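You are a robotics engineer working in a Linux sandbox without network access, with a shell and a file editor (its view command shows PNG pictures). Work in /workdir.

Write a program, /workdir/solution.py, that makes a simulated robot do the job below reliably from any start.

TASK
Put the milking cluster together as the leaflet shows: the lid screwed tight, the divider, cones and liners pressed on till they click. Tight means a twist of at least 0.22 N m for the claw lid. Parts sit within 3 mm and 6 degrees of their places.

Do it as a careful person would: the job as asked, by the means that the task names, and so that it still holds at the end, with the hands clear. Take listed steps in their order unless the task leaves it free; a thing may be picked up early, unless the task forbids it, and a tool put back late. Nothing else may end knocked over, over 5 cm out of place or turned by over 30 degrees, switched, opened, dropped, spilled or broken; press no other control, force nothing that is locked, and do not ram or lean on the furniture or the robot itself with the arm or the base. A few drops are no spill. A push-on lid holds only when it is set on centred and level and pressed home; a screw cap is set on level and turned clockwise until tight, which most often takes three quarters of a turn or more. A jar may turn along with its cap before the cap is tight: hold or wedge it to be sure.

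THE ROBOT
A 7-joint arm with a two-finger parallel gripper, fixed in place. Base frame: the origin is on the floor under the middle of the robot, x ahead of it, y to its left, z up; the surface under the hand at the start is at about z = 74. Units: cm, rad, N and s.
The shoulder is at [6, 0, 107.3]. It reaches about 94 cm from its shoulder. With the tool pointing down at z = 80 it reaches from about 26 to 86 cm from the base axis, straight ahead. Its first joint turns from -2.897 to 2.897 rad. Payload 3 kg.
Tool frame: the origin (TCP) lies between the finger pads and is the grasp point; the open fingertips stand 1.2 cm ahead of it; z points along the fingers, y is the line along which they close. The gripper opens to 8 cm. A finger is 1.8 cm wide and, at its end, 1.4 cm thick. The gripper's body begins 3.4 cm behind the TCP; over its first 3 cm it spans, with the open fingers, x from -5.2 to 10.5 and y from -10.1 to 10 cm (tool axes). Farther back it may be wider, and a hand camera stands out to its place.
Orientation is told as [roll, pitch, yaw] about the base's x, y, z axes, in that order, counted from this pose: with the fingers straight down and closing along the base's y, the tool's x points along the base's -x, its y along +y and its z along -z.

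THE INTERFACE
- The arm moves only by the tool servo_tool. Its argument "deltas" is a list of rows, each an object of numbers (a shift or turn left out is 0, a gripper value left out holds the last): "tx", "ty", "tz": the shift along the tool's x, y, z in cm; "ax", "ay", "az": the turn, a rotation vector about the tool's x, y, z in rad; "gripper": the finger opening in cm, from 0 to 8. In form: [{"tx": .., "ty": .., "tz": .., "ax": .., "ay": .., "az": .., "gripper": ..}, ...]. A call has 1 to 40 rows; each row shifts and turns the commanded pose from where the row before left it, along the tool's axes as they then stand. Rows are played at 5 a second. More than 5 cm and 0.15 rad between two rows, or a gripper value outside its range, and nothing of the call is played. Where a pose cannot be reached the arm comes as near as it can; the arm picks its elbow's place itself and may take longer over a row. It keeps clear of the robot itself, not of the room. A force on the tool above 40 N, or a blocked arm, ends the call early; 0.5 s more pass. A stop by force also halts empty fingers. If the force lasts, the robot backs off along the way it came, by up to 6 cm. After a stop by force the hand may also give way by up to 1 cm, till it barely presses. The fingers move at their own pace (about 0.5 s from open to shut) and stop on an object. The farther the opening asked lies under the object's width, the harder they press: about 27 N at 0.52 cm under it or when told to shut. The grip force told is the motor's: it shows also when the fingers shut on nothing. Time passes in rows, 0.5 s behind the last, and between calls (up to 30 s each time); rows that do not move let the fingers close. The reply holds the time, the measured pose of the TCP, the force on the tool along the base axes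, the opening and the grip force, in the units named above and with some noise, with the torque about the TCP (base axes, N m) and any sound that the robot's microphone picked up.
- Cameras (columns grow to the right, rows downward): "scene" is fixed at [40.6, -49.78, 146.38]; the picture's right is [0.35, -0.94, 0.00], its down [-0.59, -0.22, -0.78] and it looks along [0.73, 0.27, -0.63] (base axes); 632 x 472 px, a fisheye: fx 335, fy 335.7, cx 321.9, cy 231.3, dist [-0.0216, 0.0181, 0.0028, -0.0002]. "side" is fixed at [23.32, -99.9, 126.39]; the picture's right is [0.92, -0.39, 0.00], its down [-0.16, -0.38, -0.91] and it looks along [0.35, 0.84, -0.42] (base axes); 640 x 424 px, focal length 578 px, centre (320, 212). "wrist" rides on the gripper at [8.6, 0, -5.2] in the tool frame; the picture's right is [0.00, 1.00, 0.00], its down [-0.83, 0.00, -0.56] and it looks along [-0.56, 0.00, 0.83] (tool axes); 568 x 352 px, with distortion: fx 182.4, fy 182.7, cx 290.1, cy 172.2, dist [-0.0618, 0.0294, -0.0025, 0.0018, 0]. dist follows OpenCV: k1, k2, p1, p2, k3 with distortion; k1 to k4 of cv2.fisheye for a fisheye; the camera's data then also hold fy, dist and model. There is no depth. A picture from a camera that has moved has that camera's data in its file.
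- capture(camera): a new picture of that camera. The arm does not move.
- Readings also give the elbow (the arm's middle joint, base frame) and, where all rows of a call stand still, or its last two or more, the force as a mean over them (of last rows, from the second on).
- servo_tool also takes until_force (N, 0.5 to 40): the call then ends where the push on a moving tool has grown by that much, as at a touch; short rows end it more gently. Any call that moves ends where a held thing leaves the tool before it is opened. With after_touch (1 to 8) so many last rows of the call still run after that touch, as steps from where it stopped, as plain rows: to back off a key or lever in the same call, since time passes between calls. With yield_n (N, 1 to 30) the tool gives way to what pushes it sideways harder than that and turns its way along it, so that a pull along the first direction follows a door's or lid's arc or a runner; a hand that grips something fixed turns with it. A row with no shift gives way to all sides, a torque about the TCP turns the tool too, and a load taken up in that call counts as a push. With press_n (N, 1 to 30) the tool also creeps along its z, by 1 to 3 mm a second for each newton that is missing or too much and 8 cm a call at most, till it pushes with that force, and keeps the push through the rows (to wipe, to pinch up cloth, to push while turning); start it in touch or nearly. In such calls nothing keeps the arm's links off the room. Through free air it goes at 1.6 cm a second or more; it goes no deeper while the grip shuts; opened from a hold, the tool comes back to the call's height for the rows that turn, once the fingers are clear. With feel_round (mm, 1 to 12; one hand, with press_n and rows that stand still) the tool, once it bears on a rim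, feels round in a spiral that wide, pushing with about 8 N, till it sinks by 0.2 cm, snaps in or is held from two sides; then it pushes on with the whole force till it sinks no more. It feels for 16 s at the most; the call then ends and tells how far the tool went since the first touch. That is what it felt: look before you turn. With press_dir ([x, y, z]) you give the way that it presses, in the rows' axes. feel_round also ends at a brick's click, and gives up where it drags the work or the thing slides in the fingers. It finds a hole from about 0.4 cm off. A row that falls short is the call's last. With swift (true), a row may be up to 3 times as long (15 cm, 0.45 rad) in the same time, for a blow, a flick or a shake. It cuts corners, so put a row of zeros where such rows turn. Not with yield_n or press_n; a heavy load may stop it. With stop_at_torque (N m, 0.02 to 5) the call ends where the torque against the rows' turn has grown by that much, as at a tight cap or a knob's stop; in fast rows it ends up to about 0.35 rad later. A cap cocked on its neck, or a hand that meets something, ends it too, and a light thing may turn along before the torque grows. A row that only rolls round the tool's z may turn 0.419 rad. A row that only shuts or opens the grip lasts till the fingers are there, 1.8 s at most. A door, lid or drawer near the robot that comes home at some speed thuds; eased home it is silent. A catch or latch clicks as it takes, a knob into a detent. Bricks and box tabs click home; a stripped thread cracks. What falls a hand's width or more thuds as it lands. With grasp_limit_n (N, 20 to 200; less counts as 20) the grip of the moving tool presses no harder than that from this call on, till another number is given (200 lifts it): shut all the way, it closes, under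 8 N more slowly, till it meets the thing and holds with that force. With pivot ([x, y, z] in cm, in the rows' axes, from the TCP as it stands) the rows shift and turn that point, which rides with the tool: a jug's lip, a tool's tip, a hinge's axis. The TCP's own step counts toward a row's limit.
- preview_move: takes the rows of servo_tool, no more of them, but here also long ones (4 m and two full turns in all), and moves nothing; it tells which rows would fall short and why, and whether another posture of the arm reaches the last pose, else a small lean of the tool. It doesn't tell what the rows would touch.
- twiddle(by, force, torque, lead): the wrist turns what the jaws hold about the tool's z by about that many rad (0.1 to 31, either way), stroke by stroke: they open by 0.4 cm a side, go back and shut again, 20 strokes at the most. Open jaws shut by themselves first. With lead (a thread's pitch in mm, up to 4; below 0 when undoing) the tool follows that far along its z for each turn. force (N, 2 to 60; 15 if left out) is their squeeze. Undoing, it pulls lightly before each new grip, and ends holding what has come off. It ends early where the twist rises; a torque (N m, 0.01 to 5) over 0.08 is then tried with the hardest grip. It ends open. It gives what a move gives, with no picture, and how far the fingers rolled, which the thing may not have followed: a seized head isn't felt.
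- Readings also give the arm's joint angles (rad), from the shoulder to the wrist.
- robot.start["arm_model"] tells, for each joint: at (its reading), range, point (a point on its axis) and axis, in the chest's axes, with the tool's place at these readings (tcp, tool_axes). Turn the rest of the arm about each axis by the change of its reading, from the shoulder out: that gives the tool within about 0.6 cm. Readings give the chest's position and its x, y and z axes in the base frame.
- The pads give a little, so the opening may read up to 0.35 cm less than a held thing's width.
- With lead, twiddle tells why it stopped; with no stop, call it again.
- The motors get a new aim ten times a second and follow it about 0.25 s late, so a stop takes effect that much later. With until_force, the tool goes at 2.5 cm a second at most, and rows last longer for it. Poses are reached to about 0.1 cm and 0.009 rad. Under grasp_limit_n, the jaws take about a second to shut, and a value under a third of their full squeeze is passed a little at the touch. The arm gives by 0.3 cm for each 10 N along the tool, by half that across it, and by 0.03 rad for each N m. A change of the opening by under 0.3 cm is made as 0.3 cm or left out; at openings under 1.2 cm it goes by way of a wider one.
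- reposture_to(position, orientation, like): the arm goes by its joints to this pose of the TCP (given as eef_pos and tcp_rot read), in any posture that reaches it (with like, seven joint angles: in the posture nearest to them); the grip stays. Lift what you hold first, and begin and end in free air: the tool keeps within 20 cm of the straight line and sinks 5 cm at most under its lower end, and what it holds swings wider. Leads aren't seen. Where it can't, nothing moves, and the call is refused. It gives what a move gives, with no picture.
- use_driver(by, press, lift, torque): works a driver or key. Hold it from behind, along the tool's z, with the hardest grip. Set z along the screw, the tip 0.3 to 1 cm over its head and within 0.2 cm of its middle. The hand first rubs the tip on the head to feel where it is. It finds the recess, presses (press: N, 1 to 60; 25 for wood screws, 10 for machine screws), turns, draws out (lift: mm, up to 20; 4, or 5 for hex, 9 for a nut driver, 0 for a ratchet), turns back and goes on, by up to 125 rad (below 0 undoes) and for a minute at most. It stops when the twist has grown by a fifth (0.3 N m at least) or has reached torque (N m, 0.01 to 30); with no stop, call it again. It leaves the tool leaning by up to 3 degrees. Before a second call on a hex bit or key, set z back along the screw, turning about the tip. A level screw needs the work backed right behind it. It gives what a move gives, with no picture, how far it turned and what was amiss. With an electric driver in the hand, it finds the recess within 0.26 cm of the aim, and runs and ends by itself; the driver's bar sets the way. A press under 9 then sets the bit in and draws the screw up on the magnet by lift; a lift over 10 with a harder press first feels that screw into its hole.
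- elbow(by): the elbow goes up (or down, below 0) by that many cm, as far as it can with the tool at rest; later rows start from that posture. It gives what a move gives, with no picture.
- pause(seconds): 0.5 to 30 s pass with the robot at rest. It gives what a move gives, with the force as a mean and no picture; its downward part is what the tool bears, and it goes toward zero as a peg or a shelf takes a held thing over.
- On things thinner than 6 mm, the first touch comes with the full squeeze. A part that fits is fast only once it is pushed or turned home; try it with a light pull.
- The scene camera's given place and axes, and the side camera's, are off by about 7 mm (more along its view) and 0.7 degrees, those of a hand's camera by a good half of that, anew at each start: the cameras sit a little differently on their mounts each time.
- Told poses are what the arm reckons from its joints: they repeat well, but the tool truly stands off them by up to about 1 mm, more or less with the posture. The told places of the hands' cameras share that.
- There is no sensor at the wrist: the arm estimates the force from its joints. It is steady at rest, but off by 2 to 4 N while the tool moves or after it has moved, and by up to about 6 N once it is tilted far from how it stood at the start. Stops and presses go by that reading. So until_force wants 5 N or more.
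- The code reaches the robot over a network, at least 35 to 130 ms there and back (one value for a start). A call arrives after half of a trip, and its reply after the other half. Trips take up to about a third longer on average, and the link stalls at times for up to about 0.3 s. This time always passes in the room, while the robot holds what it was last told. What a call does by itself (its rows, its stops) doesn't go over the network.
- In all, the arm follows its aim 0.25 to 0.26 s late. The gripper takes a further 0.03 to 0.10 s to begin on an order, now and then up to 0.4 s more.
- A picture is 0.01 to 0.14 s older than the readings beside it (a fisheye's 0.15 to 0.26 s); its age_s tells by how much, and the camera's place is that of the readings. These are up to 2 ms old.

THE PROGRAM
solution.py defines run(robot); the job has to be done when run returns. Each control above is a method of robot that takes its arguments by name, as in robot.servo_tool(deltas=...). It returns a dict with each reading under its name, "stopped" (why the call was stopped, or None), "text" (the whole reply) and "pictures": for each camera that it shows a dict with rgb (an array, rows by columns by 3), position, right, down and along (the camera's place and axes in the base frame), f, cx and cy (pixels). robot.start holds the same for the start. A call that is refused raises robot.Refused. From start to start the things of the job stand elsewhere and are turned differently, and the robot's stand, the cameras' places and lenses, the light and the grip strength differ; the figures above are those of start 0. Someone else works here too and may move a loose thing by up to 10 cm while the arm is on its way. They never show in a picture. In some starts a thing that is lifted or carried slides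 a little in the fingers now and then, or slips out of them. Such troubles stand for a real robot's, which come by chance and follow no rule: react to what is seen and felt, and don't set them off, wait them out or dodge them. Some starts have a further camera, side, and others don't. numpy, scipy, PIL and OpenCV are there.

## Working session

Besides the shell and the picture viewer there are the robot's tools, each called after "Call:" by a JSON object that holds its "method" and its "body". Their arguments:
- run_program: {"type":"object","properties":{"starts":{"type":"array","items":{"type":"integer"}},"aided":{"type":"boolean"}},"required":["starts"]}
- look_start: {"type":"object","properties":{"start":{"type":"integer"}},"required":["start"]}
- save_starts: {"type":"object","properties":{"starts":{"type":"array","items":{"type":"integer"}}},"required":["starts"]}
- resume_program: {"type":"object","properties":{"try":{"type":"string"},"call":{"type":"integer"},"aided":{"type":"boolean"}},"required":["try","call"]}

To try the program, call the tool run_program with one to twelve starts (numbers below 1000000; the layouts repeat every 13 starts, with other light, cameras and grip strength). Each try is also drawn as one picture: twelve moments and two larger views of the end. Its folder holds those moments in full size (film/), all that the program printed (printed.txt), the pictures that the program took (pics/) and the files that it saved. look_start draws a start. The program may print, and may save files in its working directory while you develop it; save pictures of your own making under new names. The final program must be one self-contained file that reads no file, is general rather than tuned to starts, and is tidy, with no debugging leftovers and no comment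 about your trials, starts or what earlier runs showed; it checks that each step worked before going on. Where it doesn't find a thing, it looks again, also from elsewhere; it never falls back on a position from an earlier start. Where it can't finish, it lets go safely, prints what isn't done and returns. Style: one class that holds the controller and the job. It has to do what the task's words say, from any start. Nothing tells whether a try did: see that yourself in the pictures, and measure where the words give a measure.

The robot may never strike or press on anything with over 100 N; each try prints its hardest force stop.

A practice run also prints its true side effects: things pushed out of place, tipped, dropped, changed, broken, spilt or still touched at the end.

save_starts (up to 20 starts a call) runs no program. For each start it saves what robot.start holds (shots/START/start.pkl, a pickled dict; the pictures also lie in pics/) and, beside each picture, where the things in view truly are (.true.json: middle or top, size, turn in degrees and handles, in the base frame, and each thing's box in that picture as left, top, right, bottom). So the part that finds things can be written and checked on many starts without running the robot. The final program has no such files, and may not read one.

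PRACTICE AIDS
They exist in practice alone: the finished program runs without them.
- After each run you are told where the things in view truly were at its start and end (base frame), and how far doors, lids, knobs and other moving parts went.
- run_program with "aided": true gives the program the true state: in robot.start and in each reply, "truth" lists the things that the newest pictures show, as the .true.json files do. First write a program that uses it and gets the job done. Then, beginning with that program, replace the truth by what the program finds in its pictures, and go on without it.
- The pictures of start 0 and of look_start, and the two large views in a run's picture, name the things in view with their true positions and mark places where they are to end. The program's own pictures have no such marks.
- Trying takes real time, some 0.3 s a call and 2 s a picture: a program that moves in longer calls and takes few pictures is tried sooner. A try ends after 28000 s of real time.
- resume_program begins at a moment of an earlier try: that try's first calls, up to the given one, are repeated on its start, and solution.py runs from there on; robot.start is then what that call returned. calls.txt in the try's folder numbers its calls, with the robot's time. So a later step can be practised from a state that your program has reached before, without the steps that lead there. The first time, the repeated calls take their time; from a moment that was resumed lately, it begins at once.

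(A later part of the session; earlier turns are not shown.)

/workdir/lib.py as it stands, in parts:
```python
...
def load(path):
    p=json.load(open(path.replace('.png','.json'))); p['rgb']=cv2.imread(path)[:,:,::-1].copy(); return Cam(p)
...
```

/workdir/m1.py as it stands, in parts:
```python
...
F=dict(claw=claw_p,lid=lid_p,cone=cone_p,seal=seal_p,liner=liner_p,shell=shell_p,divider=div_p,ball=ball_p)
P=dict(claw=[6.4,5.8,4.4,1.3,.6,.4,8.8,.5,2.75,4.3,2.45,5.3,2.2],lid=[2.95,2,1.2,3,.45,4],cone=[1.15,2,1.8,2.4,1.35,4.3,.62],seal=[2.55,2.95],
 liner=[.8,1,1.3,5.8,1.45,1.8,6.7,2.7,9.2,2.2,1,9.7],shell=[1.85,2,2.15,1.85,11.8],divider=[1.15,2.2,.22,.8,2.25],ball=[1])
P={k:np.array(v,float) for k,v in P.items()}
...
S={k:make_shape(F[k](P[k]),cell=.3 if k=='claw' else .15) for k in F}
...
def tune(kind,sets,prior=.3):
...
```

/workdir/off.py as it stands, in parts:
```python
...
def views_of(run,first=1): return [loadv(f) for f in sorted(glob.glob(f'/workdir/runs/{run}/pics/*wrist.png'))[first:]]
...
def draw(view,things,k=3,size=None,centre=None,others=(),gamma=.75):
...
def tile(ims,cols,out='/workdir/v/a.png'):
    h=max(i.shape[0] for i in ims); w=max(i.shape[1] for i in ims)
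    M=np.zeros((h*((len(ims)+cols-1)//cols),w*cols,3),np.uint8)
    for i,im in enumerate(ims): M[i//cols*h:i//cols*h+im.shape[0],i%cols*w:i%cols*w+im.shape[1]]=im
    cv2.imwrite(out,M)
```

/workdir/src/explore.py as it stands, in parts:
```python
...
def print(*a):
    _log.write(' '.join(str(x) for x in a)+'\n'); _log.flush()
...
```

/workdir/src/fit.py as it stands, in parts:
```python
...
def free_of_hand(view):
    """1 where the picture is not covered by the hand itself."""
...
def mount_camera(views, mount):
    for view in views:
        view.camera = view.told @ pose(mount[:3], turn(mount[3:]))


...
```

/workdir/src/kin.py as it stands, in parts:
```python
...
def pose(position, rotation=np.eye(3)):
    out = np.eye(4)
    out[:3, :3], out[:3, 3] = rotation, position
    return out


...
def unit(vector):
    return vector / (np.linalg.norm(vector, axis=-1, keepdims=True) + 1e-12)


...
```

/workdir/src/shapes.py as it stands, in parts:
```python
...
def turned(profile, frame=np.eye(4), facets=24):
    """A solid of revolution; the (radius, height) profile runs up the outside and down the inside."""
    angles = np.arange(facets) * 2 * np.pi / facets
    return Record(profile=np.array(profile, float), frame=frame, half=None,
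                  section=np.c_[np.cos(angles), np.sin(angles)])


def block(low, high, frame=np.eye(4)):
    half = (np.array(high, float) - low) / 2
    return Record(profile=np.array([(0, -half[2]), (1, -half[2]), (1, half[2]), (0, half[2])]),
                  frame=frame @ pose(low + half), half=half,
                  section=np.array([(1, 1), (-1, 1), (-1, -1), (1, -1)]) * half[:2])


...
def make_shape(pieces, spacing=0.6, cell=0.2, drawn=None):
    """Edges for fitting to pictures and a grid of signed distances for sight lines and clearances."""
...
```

View /workdir/v/a.png

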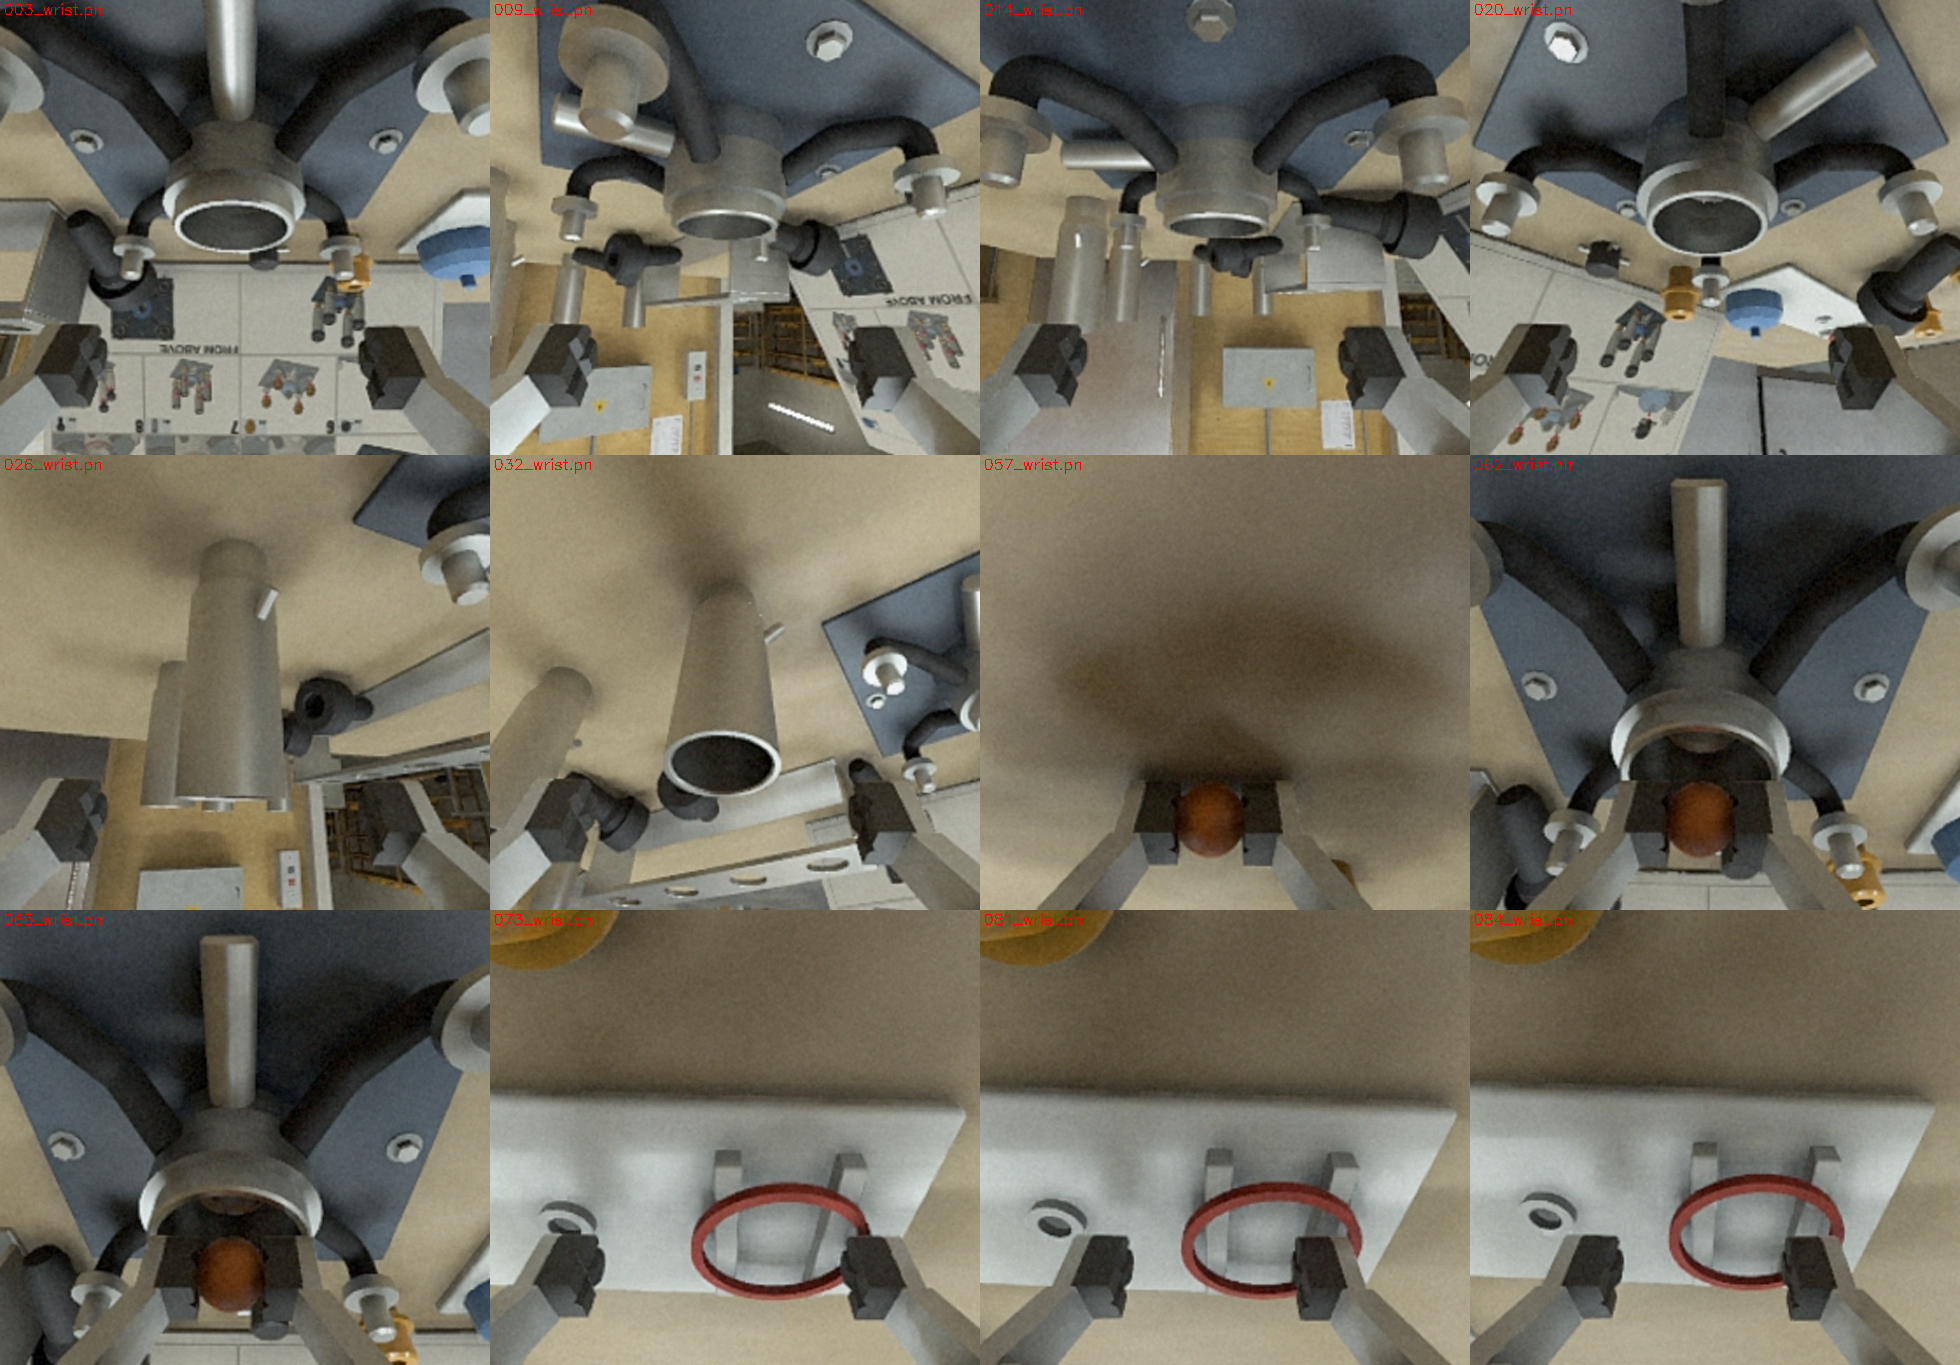

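```bash
cd /workdir
cat > m2.py <<'EOF'
from m1 import *
import m1
sets=pickle.load(open('sets.pkl','rb')); m=sets[1][1]
V=views_of('005_start3')[:9]; V0=views_of('003_start3')+views_of('004_start3'); 
for v in V[6:]: v.opening=1.8; v.free=free_of_hand(v)
mount_camera(V+V0,m)
def ray(v,uv):
    K=np.array([[v.focal[0],0,v.centre[0]],[0,v.focal[1],v.centre[1]],[0,0,1]]); n=cv2.undistortPointsIter(np.array(uv,float).reshape(1,1,2),K,v.lens,None,None,(3,40,1e-9)).ravel()
    return unit(v.camera[:3,:3]@[n[0],n[1],1])
def tri(*a):
    A=np.zeros((3,3)); b=np.zeros(3)
    for i,p in a:
        v=V[i]; uv=(np.array(p)-(490*(i%4),455*(i//4))+.5)/1.75-.5+(150,50); r=ray(v,uv); M=np.eye(3)-np.outer(r,r); A+=M; b+=M@v.camera[:3,3]
    return np.linalg.solve(A,b)
C=np.array([67.1,2.08,74])
print('nipple tip',tri((4,(270,592)),(5,(780,627)))-[54.34,-11.47,74],'root',tri((4,(262,616)),(5,(766,640)))-[54.34,-11.47,74])
print('outlet tip',tri((1,(555,113)),(2,(1062,153)),(3,(1868,45)))-C,'root',tri((1,(668,138)),(3,(1756,123)),(0,(231,120)))-C)
print('hose root',tri((2,(1262,160)),(1,(785,165)))-C,'mid',tri((2,(1333,97)),(1,(840,135)))-C,'bend',tri((2,(1412,72)),(1,(912,130)))-C)
P['claw']=np.array([6.4,5.65,4.3,1.3,.6,.45,8.8,.45,2.8,4.3,2.45,5.5,2.2])
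def claw_p(p):
    a,zt,zf,rf,rs,tf,hp,zp,rb,zsh,rn,zr,ri=p
    ps=[block((-hp,-hp,0),(hp,hp,zp)),turned([(0,1.5),(rb,1.5),(rb,zsh),(rn,zsh),(rn,zr),(ri,zr),(ri,2.3),(0,2.3)],facets=32)]
    for sx in (-1,1):
        for sy in (-1,1): ps.append(turned([(0,zf-tf),(rf,zf-tf),(rf,zf),(rs,zf),(rs,zt-.1),(rs-.1,zt),(0,zt)],pose([sx*a,sy*a,0])))
    return ps
F['claw']=claw_p; S['claw']=make_shape(claw_p(P['claw']),cell=.2)
T=[Record(kind='claw',shape=S['claw'],pose=pose(C),slack=np.array([1,1,1e-4,1e-5,1e-5,.1]))]
VV=V[:4]+V[7:9]+V0[:3]
tune('claw',[(T,VV,m)],.05); print(T[0].pose[:3,3],Rotation.from_matrix(T[0].pose[:3,:3]).as_rotvec()*57.3)
ims=[draw(V[i],T,3.2,200,C+[0,0,4]) for i in (1,2,3)]
for n in ('038','043','048'):
    im=cv2.imread(f'runs/005_start3/pics/{n}_side.png'); ims.append(cv2.resize(im[0:320,150:470],None,fx=2,fy=2,interpolation=cv2.INTER_CUBIC))
tile(ims,3)
EOF
python3 m2.py
```

```text
nipple tip [0.61 2.95 3.87] root [0.59 2.08 4.51]
outlet tip [-8.02  0.04  1.65] root [-3.   -0.05  1.7 ]
hose root [2.05 2.2  2.73] mid [5.13 3.14 0.38] bend [6.93 5.91 1.14]
claw [6.4  5.6  4.11 1.27 0.59 0.1  8.78 0.42 2.86 4.3  2.47 5.52 2.22]
[67.08  2.08 74.  ] [ 0.   -0.    0.03]
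```

View /workdir/v/a.png

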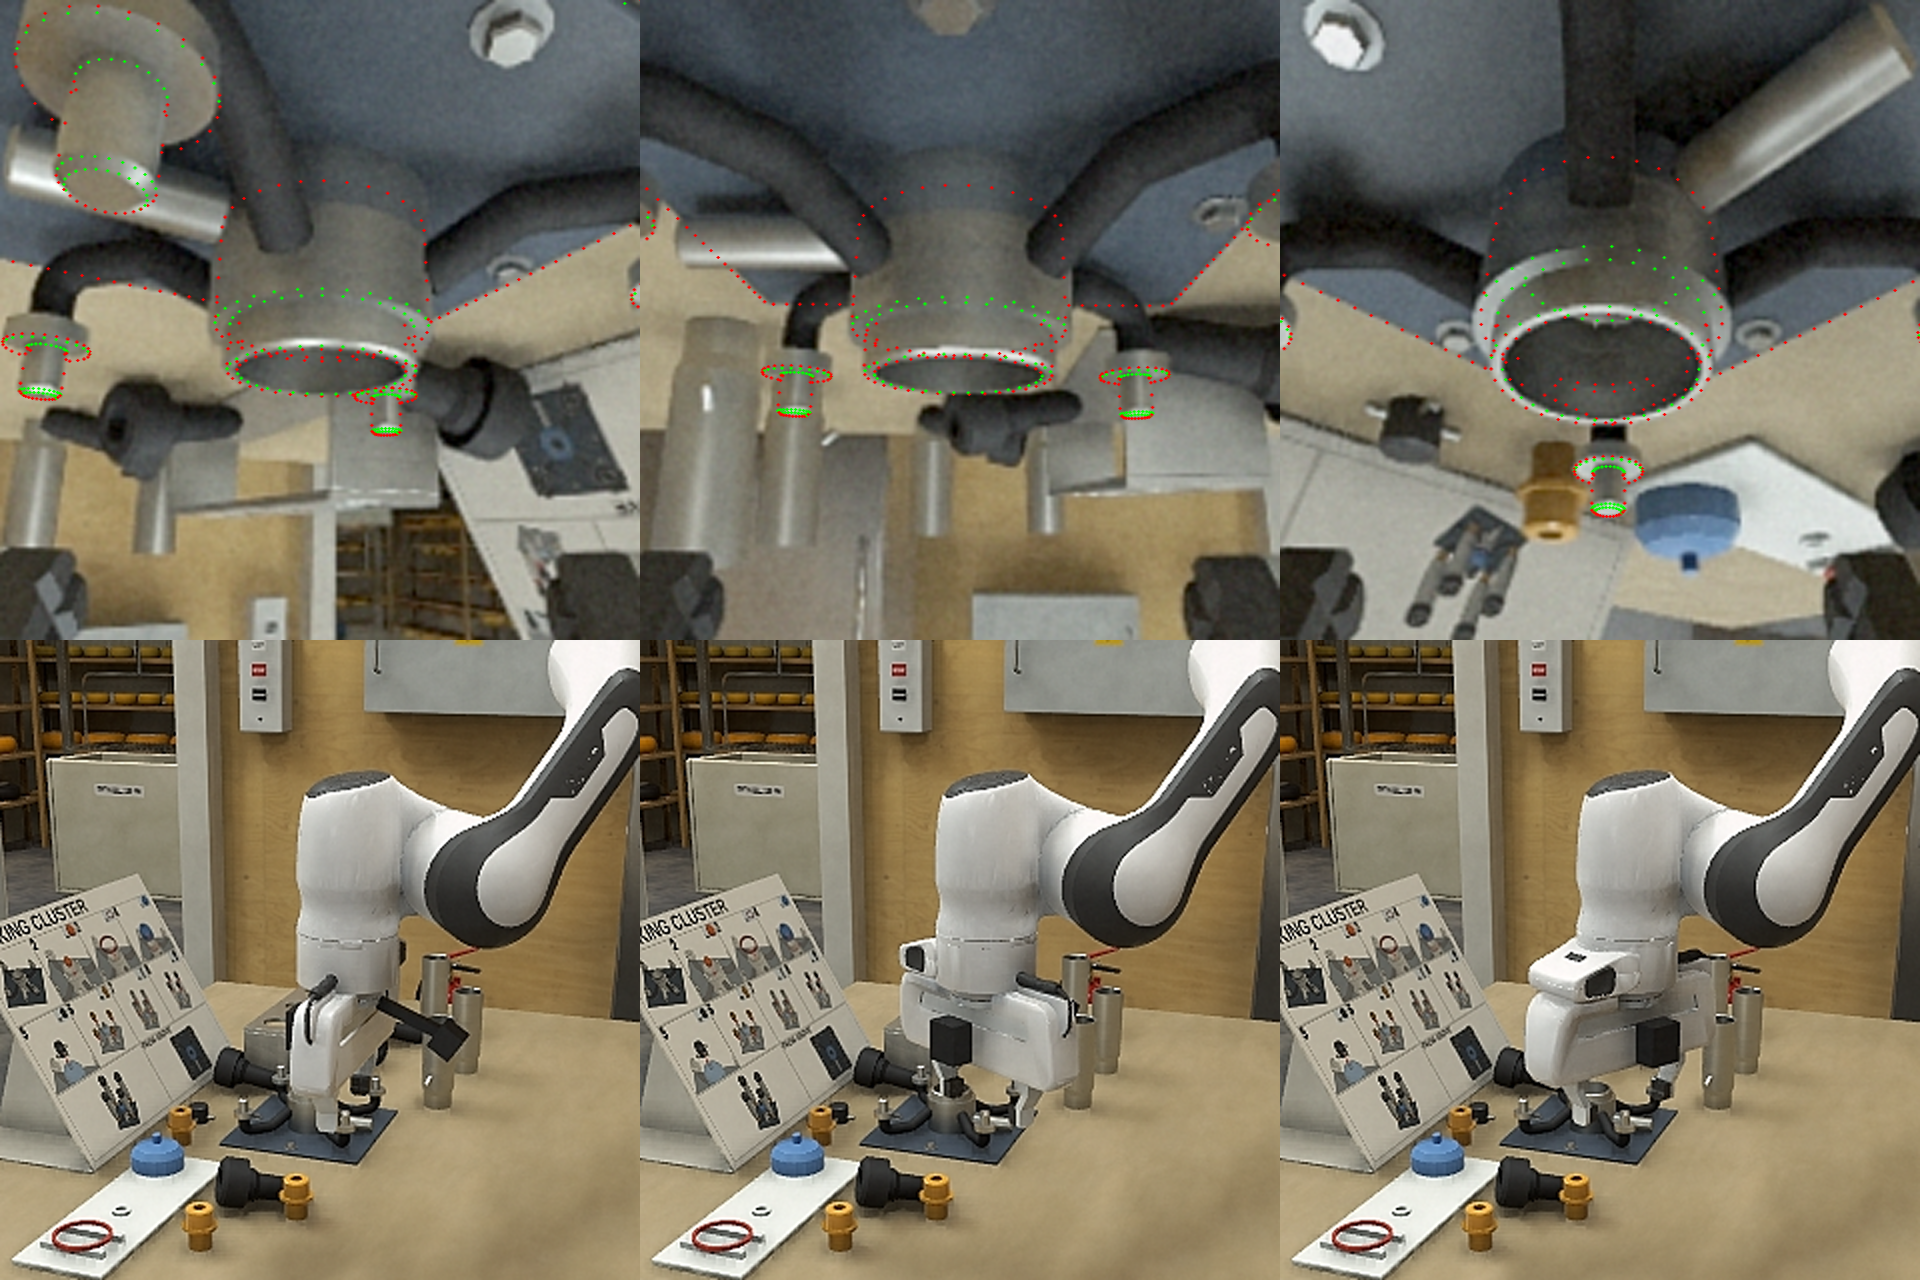

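```bash
cd /workdir; ls; cat src/kin.py; cat src/explore.py
```

```text
P.pkl
base.py
lib.py
m1.py
m2.py
mosaic.py
off.py
pics
runs
sets.pkl
shots
solution.py
src
start0
v
import numpy as np
import cv2
from types import SimpleNamespace as Record
from scipy import ndimage
from scipy.spatial.transform import Rotation

UP = np.array([0.0, 0.0, 1.0])
TOOL_DOWN = np.diag([-1.0, 1.0, -1.0])


def turn(vector):
    return Rotation.from_rotvec(vector).as_matrix()


def pose(position, rotation=np.eye(3)):
    out = np.eye(4)
    out[:3, :3], out[:3, 3] = rotation, position
    return out


def apply(frame, points):
    return np.asarray(points, float) @ frame[:3, :3].T + frame[:3, 3]


def inverse(frame):
    return pose(-frame[:3, :3].T @ frame[:3, 3], frame[:3, :3].T)


def unit(vector):
    return vector / (np.linalg.norm(vector, axis=-1, keepdims=True) + 1e-12)


def forward(arm, joints):
    """Link frames (n, 8, 4, 4) for rows of joint angles; the last frame is the tool's."""
    joints = np.atleast_2d(joints)
    frames = np.empty((len(joints), 8, 4, 4))
    chain = np.eye(4)
    for i in range(7):
        angle = (joints[:, i] - arm.at[i])[:, None, None]
        cross = np.cross(np.eye(3), arm.axes[i])
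        step = np.tile(np.eye(4), (len(joints), 1, 1))
        step[:, :3, :3] += np.sin(angle) * cross + (1 - np.cos(angle)) * cross @ cross
        step[:, :3, 3] = arm.points[i] - step[:, :3, :3] @ arm.points[i]
        frames[:, i] = chain = chain @ step
    frames[:, 7] = chain @ arm.tool
    return frames


def solve_joints(arm, goals, seeds, rounds=30):
    """Damped least squares towards tool poses, with the elbow kept up; gives joints and who arrived."""
    joints = np.array(np.broadcast_to(seeds, (len(goals), 7)), float)
    ease = np.array([1, 1, 0.25, 1, 1, 1, 1.0])
    for _ in range(rounds):
        frames = forward(arm, joints)
        tool = frames[:, 7]
        spin = Rotation.from_matrix(goals[:, :3, :3] @ tool[:, :3, :3].transpose(0, 2, 1)).as_rotvec()
        error = np.hstack([(goals[:, :3, 3] - tool[:, :3, 3]) / 30, spin])
        if np.abs(error).max() < 1e-4:
            break
        axes = np.einsum('nkij,kj->nki', frames[:, :7, :3, :3], arm.axes)
        points = np.einsum('nkij,kj->nki', frames[:, :7, :3, :3], arm.points) + frames[:, :7, :3, 3]
        jacobian = np.concatenate([np.cross(axes, tool[:, None, :3, 3] - points) / 30, axes], 2)
        jacobian = (jacobian * ease[:, None]).transpose(0, 2, 1)
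        gram = jacobian @ jacobian.transpose(0, 2, 1) + 1e-3 * np.eye(6)
        step = ease * np.einsum('nik,ni->nk', jacobian, np.linalg.solve(gram, error[..., None])[..., 0])
        step *= np.minimum(1, 0.5 / (np.abs(step).max(1, keepdims=True) + 1e-9))
        joints = np.clip(joints + step, arm.low, arm.high)
    return joints, np.abs(error).max(1) < 2e-3


def make_arm(start):
    model, chest = start['arm_model'], np.array(start['chest position'])
    limits = np.array(model['range'])
    low, high = limits[:, 0] + 0.1, limits[:, 1] - 0.1
    low[3] = 0.6
    tool = Rotation.from_matrix(np.array(model['tool_axes']).T).as_matrix()
    return Record(at=np.array(model['at']), axes=unit(np.array(model['axis'])), low=low, high=high,
                  points=np.array(model['point']) + chest, tool=pose(np.array(model['tcp']) + chest, tool))


def natural_seeds(arm, goals):
    """Elbow-up first guesses for tool poses."""
    shoulder = arm.points[0]
    bearing = np.arctan2(goals[:, 1, 3] - shoulder[1], goals[:, 0, 3] - shoulder[0])
    yaw = np.arctan2(goals[:, 1, 1], goals[:, 0, 1]) - np.pi / 2
    middle = (arm.low[6] + arm.high[6]) / 2
    roll = (bearing - yaw - middle + np.pi) % (2 * np.pi) - np.pi + middle
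    seeds = np.tile([0, 0.6, 0, 1.8, 0, 0.8, 0], (len(goals), 1))
    seeds[:, 0], seeds[:, 6] = bearing, roll
    return seeds

import pickle, time
def R2rpy(R): return Rotation.from_matrix(R@TOOL_DOWN.T).as_euler('xyz')
def rpy2R(r): return Rotation.from_euler('xyz',r).as_matrix()@TOOL_DOWN
CAM_T=np.array([8.6,0,-5.2])
def downR(yaw,tilt=0): return turn(UP*yaw)@turn([0,-tilt,0])@TOOL_DOWN
class B:
    def __init__(s,robot):
        s.r=robot; s.last=robot.start; s.truth={}; s.arm=make_arm(robot.start) if 'arm_model' in robot.start else None
        s.truth=robot.start.get('truth'); s.shots=[]
    @property
    def T(s): return pose(s.last['eef_pos'],rpy2R(s.last['tcp_rot']))
    @property
    def p(s): return self_p(s)
    def call(s,name,**k):
        o=getattr(s.r,name)(**k)
        if 'eef_pos' in o: s.last=o
        if o.get('truth'): s.truth=o['truth']
        return o
    def brief(s,tag=''):
        o=s.last; print(tag,'t',o['time_s'],'p',o['eef_pos'],'r',o['tcp_rot'],'F',o['wrist_force'],'M',o['moment'],'g',o['opening'],o['finger_force'],'stop',o['stopped'],{k:v for k,v in o.items() if k not in ('stopped','text','time_s','eef_pos','tcp_rot','wrist_force','moment','opening','finger_force','joint angles','elbow',"joints allow a turn about the tool's z of",'chest position','chest axes','truth','pictures')})
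    def jump(s,T):
        q,ok=solve_joints(s.arm,T[None],natural_seeds(s.arm,T[None]),60)
        if not ok[0]: print('no ik',T[:3,3]); return None
        try: o=s.call('reposture_to',position=T[:3,3].tolist(),orientation=R2rpy(T[:3,:3]).tolist(),like=q[0].tolist())
        except s.r.Refused as e: print('refused',e); return None
        pass
        return o
    def move(s,T,g=None,step=3.,rstep=.14,tail=0,**k):
        A=s.T; Ra=A[:3,:3]; d=T[:3,3]-A[:3,3]
        rv=Rotation.from_matrix(Ra.T@T[:3,:3]).as_rotvec(); n=int(max(1,np.ceil(np.linalg.norm(d)/step),np.ceil(np.linalg.norm(rv)/rstep)))
        rows=[]
        for i in range(n):
            t=(Ra@turn(rv*i/n)).T@d/n
            rows.append({k:float(v) for k,v in dict(tx=t[0],ty=t[1],tz=t[2],ax=rv[0]/n,ay=rv[1]/n,az=rv[2]/n).items()})
        rows+=[{'tz':0.}]*tail
        if g is not None: rows[0]['gripper']=float(g)
        while rows:
            o=s.call('servo_tool',deltas=rows[:40],**k); rows=rows[40:]
            if o['stopped']: break
        return o
    def grip(s,g,**k): return s.call('servo_tool',deltas=[{'gripper':float(g)},{'tz':0.}],**k)
    def snap(s,cam='wrist'):
        o=s.call('capture',camera=cam); return o['pictures'][cam]
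    def find(s,name): return [t for t in s.truth if name in t['name']]
def self_p(s): return np.array(s.last['eef_pos'],float)
_log=open('log.txt','a')
def print(*a):
    _log.write(' '.join(str(x) for x in a)+'\n'); _log.flush()
np.set_printoptions(precision=2,suppress=True,linewidth=200)
def lookT(c,az,tilt,d):
    az=np.radians(az); tilt=np.radians(tilt); R=downR(az,tilt-.5964)
    al=np.array([np.sin(tilt)*np.cos(az),np.sin(tilt)*np.sin(az),-np.cos(tilt)])
    return pose(np.array(c)-al*d-R@CAM_T,R)
def up(T,z): T=T.copy(); T[2,3]=z; return T
def dz(T,z): T=T.copy(); T[2,3]+=z; return T
def go(b,T,z=97,**k):
    if b.p[2]<z-1: b.move(up(b.T,z))
    b.jump(up(T,max(z,T[2,3]))); 
    if T[2,3]<z: b.move(T,tail=1,**k)
def tr(b,name,near=None,cam='side'):
    b.snap(cam); c=b.find(name)
    if near is not None: c.sort(key=lambda t:np.linalg.norm(np.array(t['centre'][:2])-near[:2]))
    if c: print('  truth',{k:v for k,v in c[0].items() if k not in('box','size')})
    return c[0] if c else None
def mk(robot):
    b=B(robot)
    if b.arm is None: b.arm=make_arm(pickle.load(open('/workdir/shots/3/start.pkl','rb')))
    return b
```

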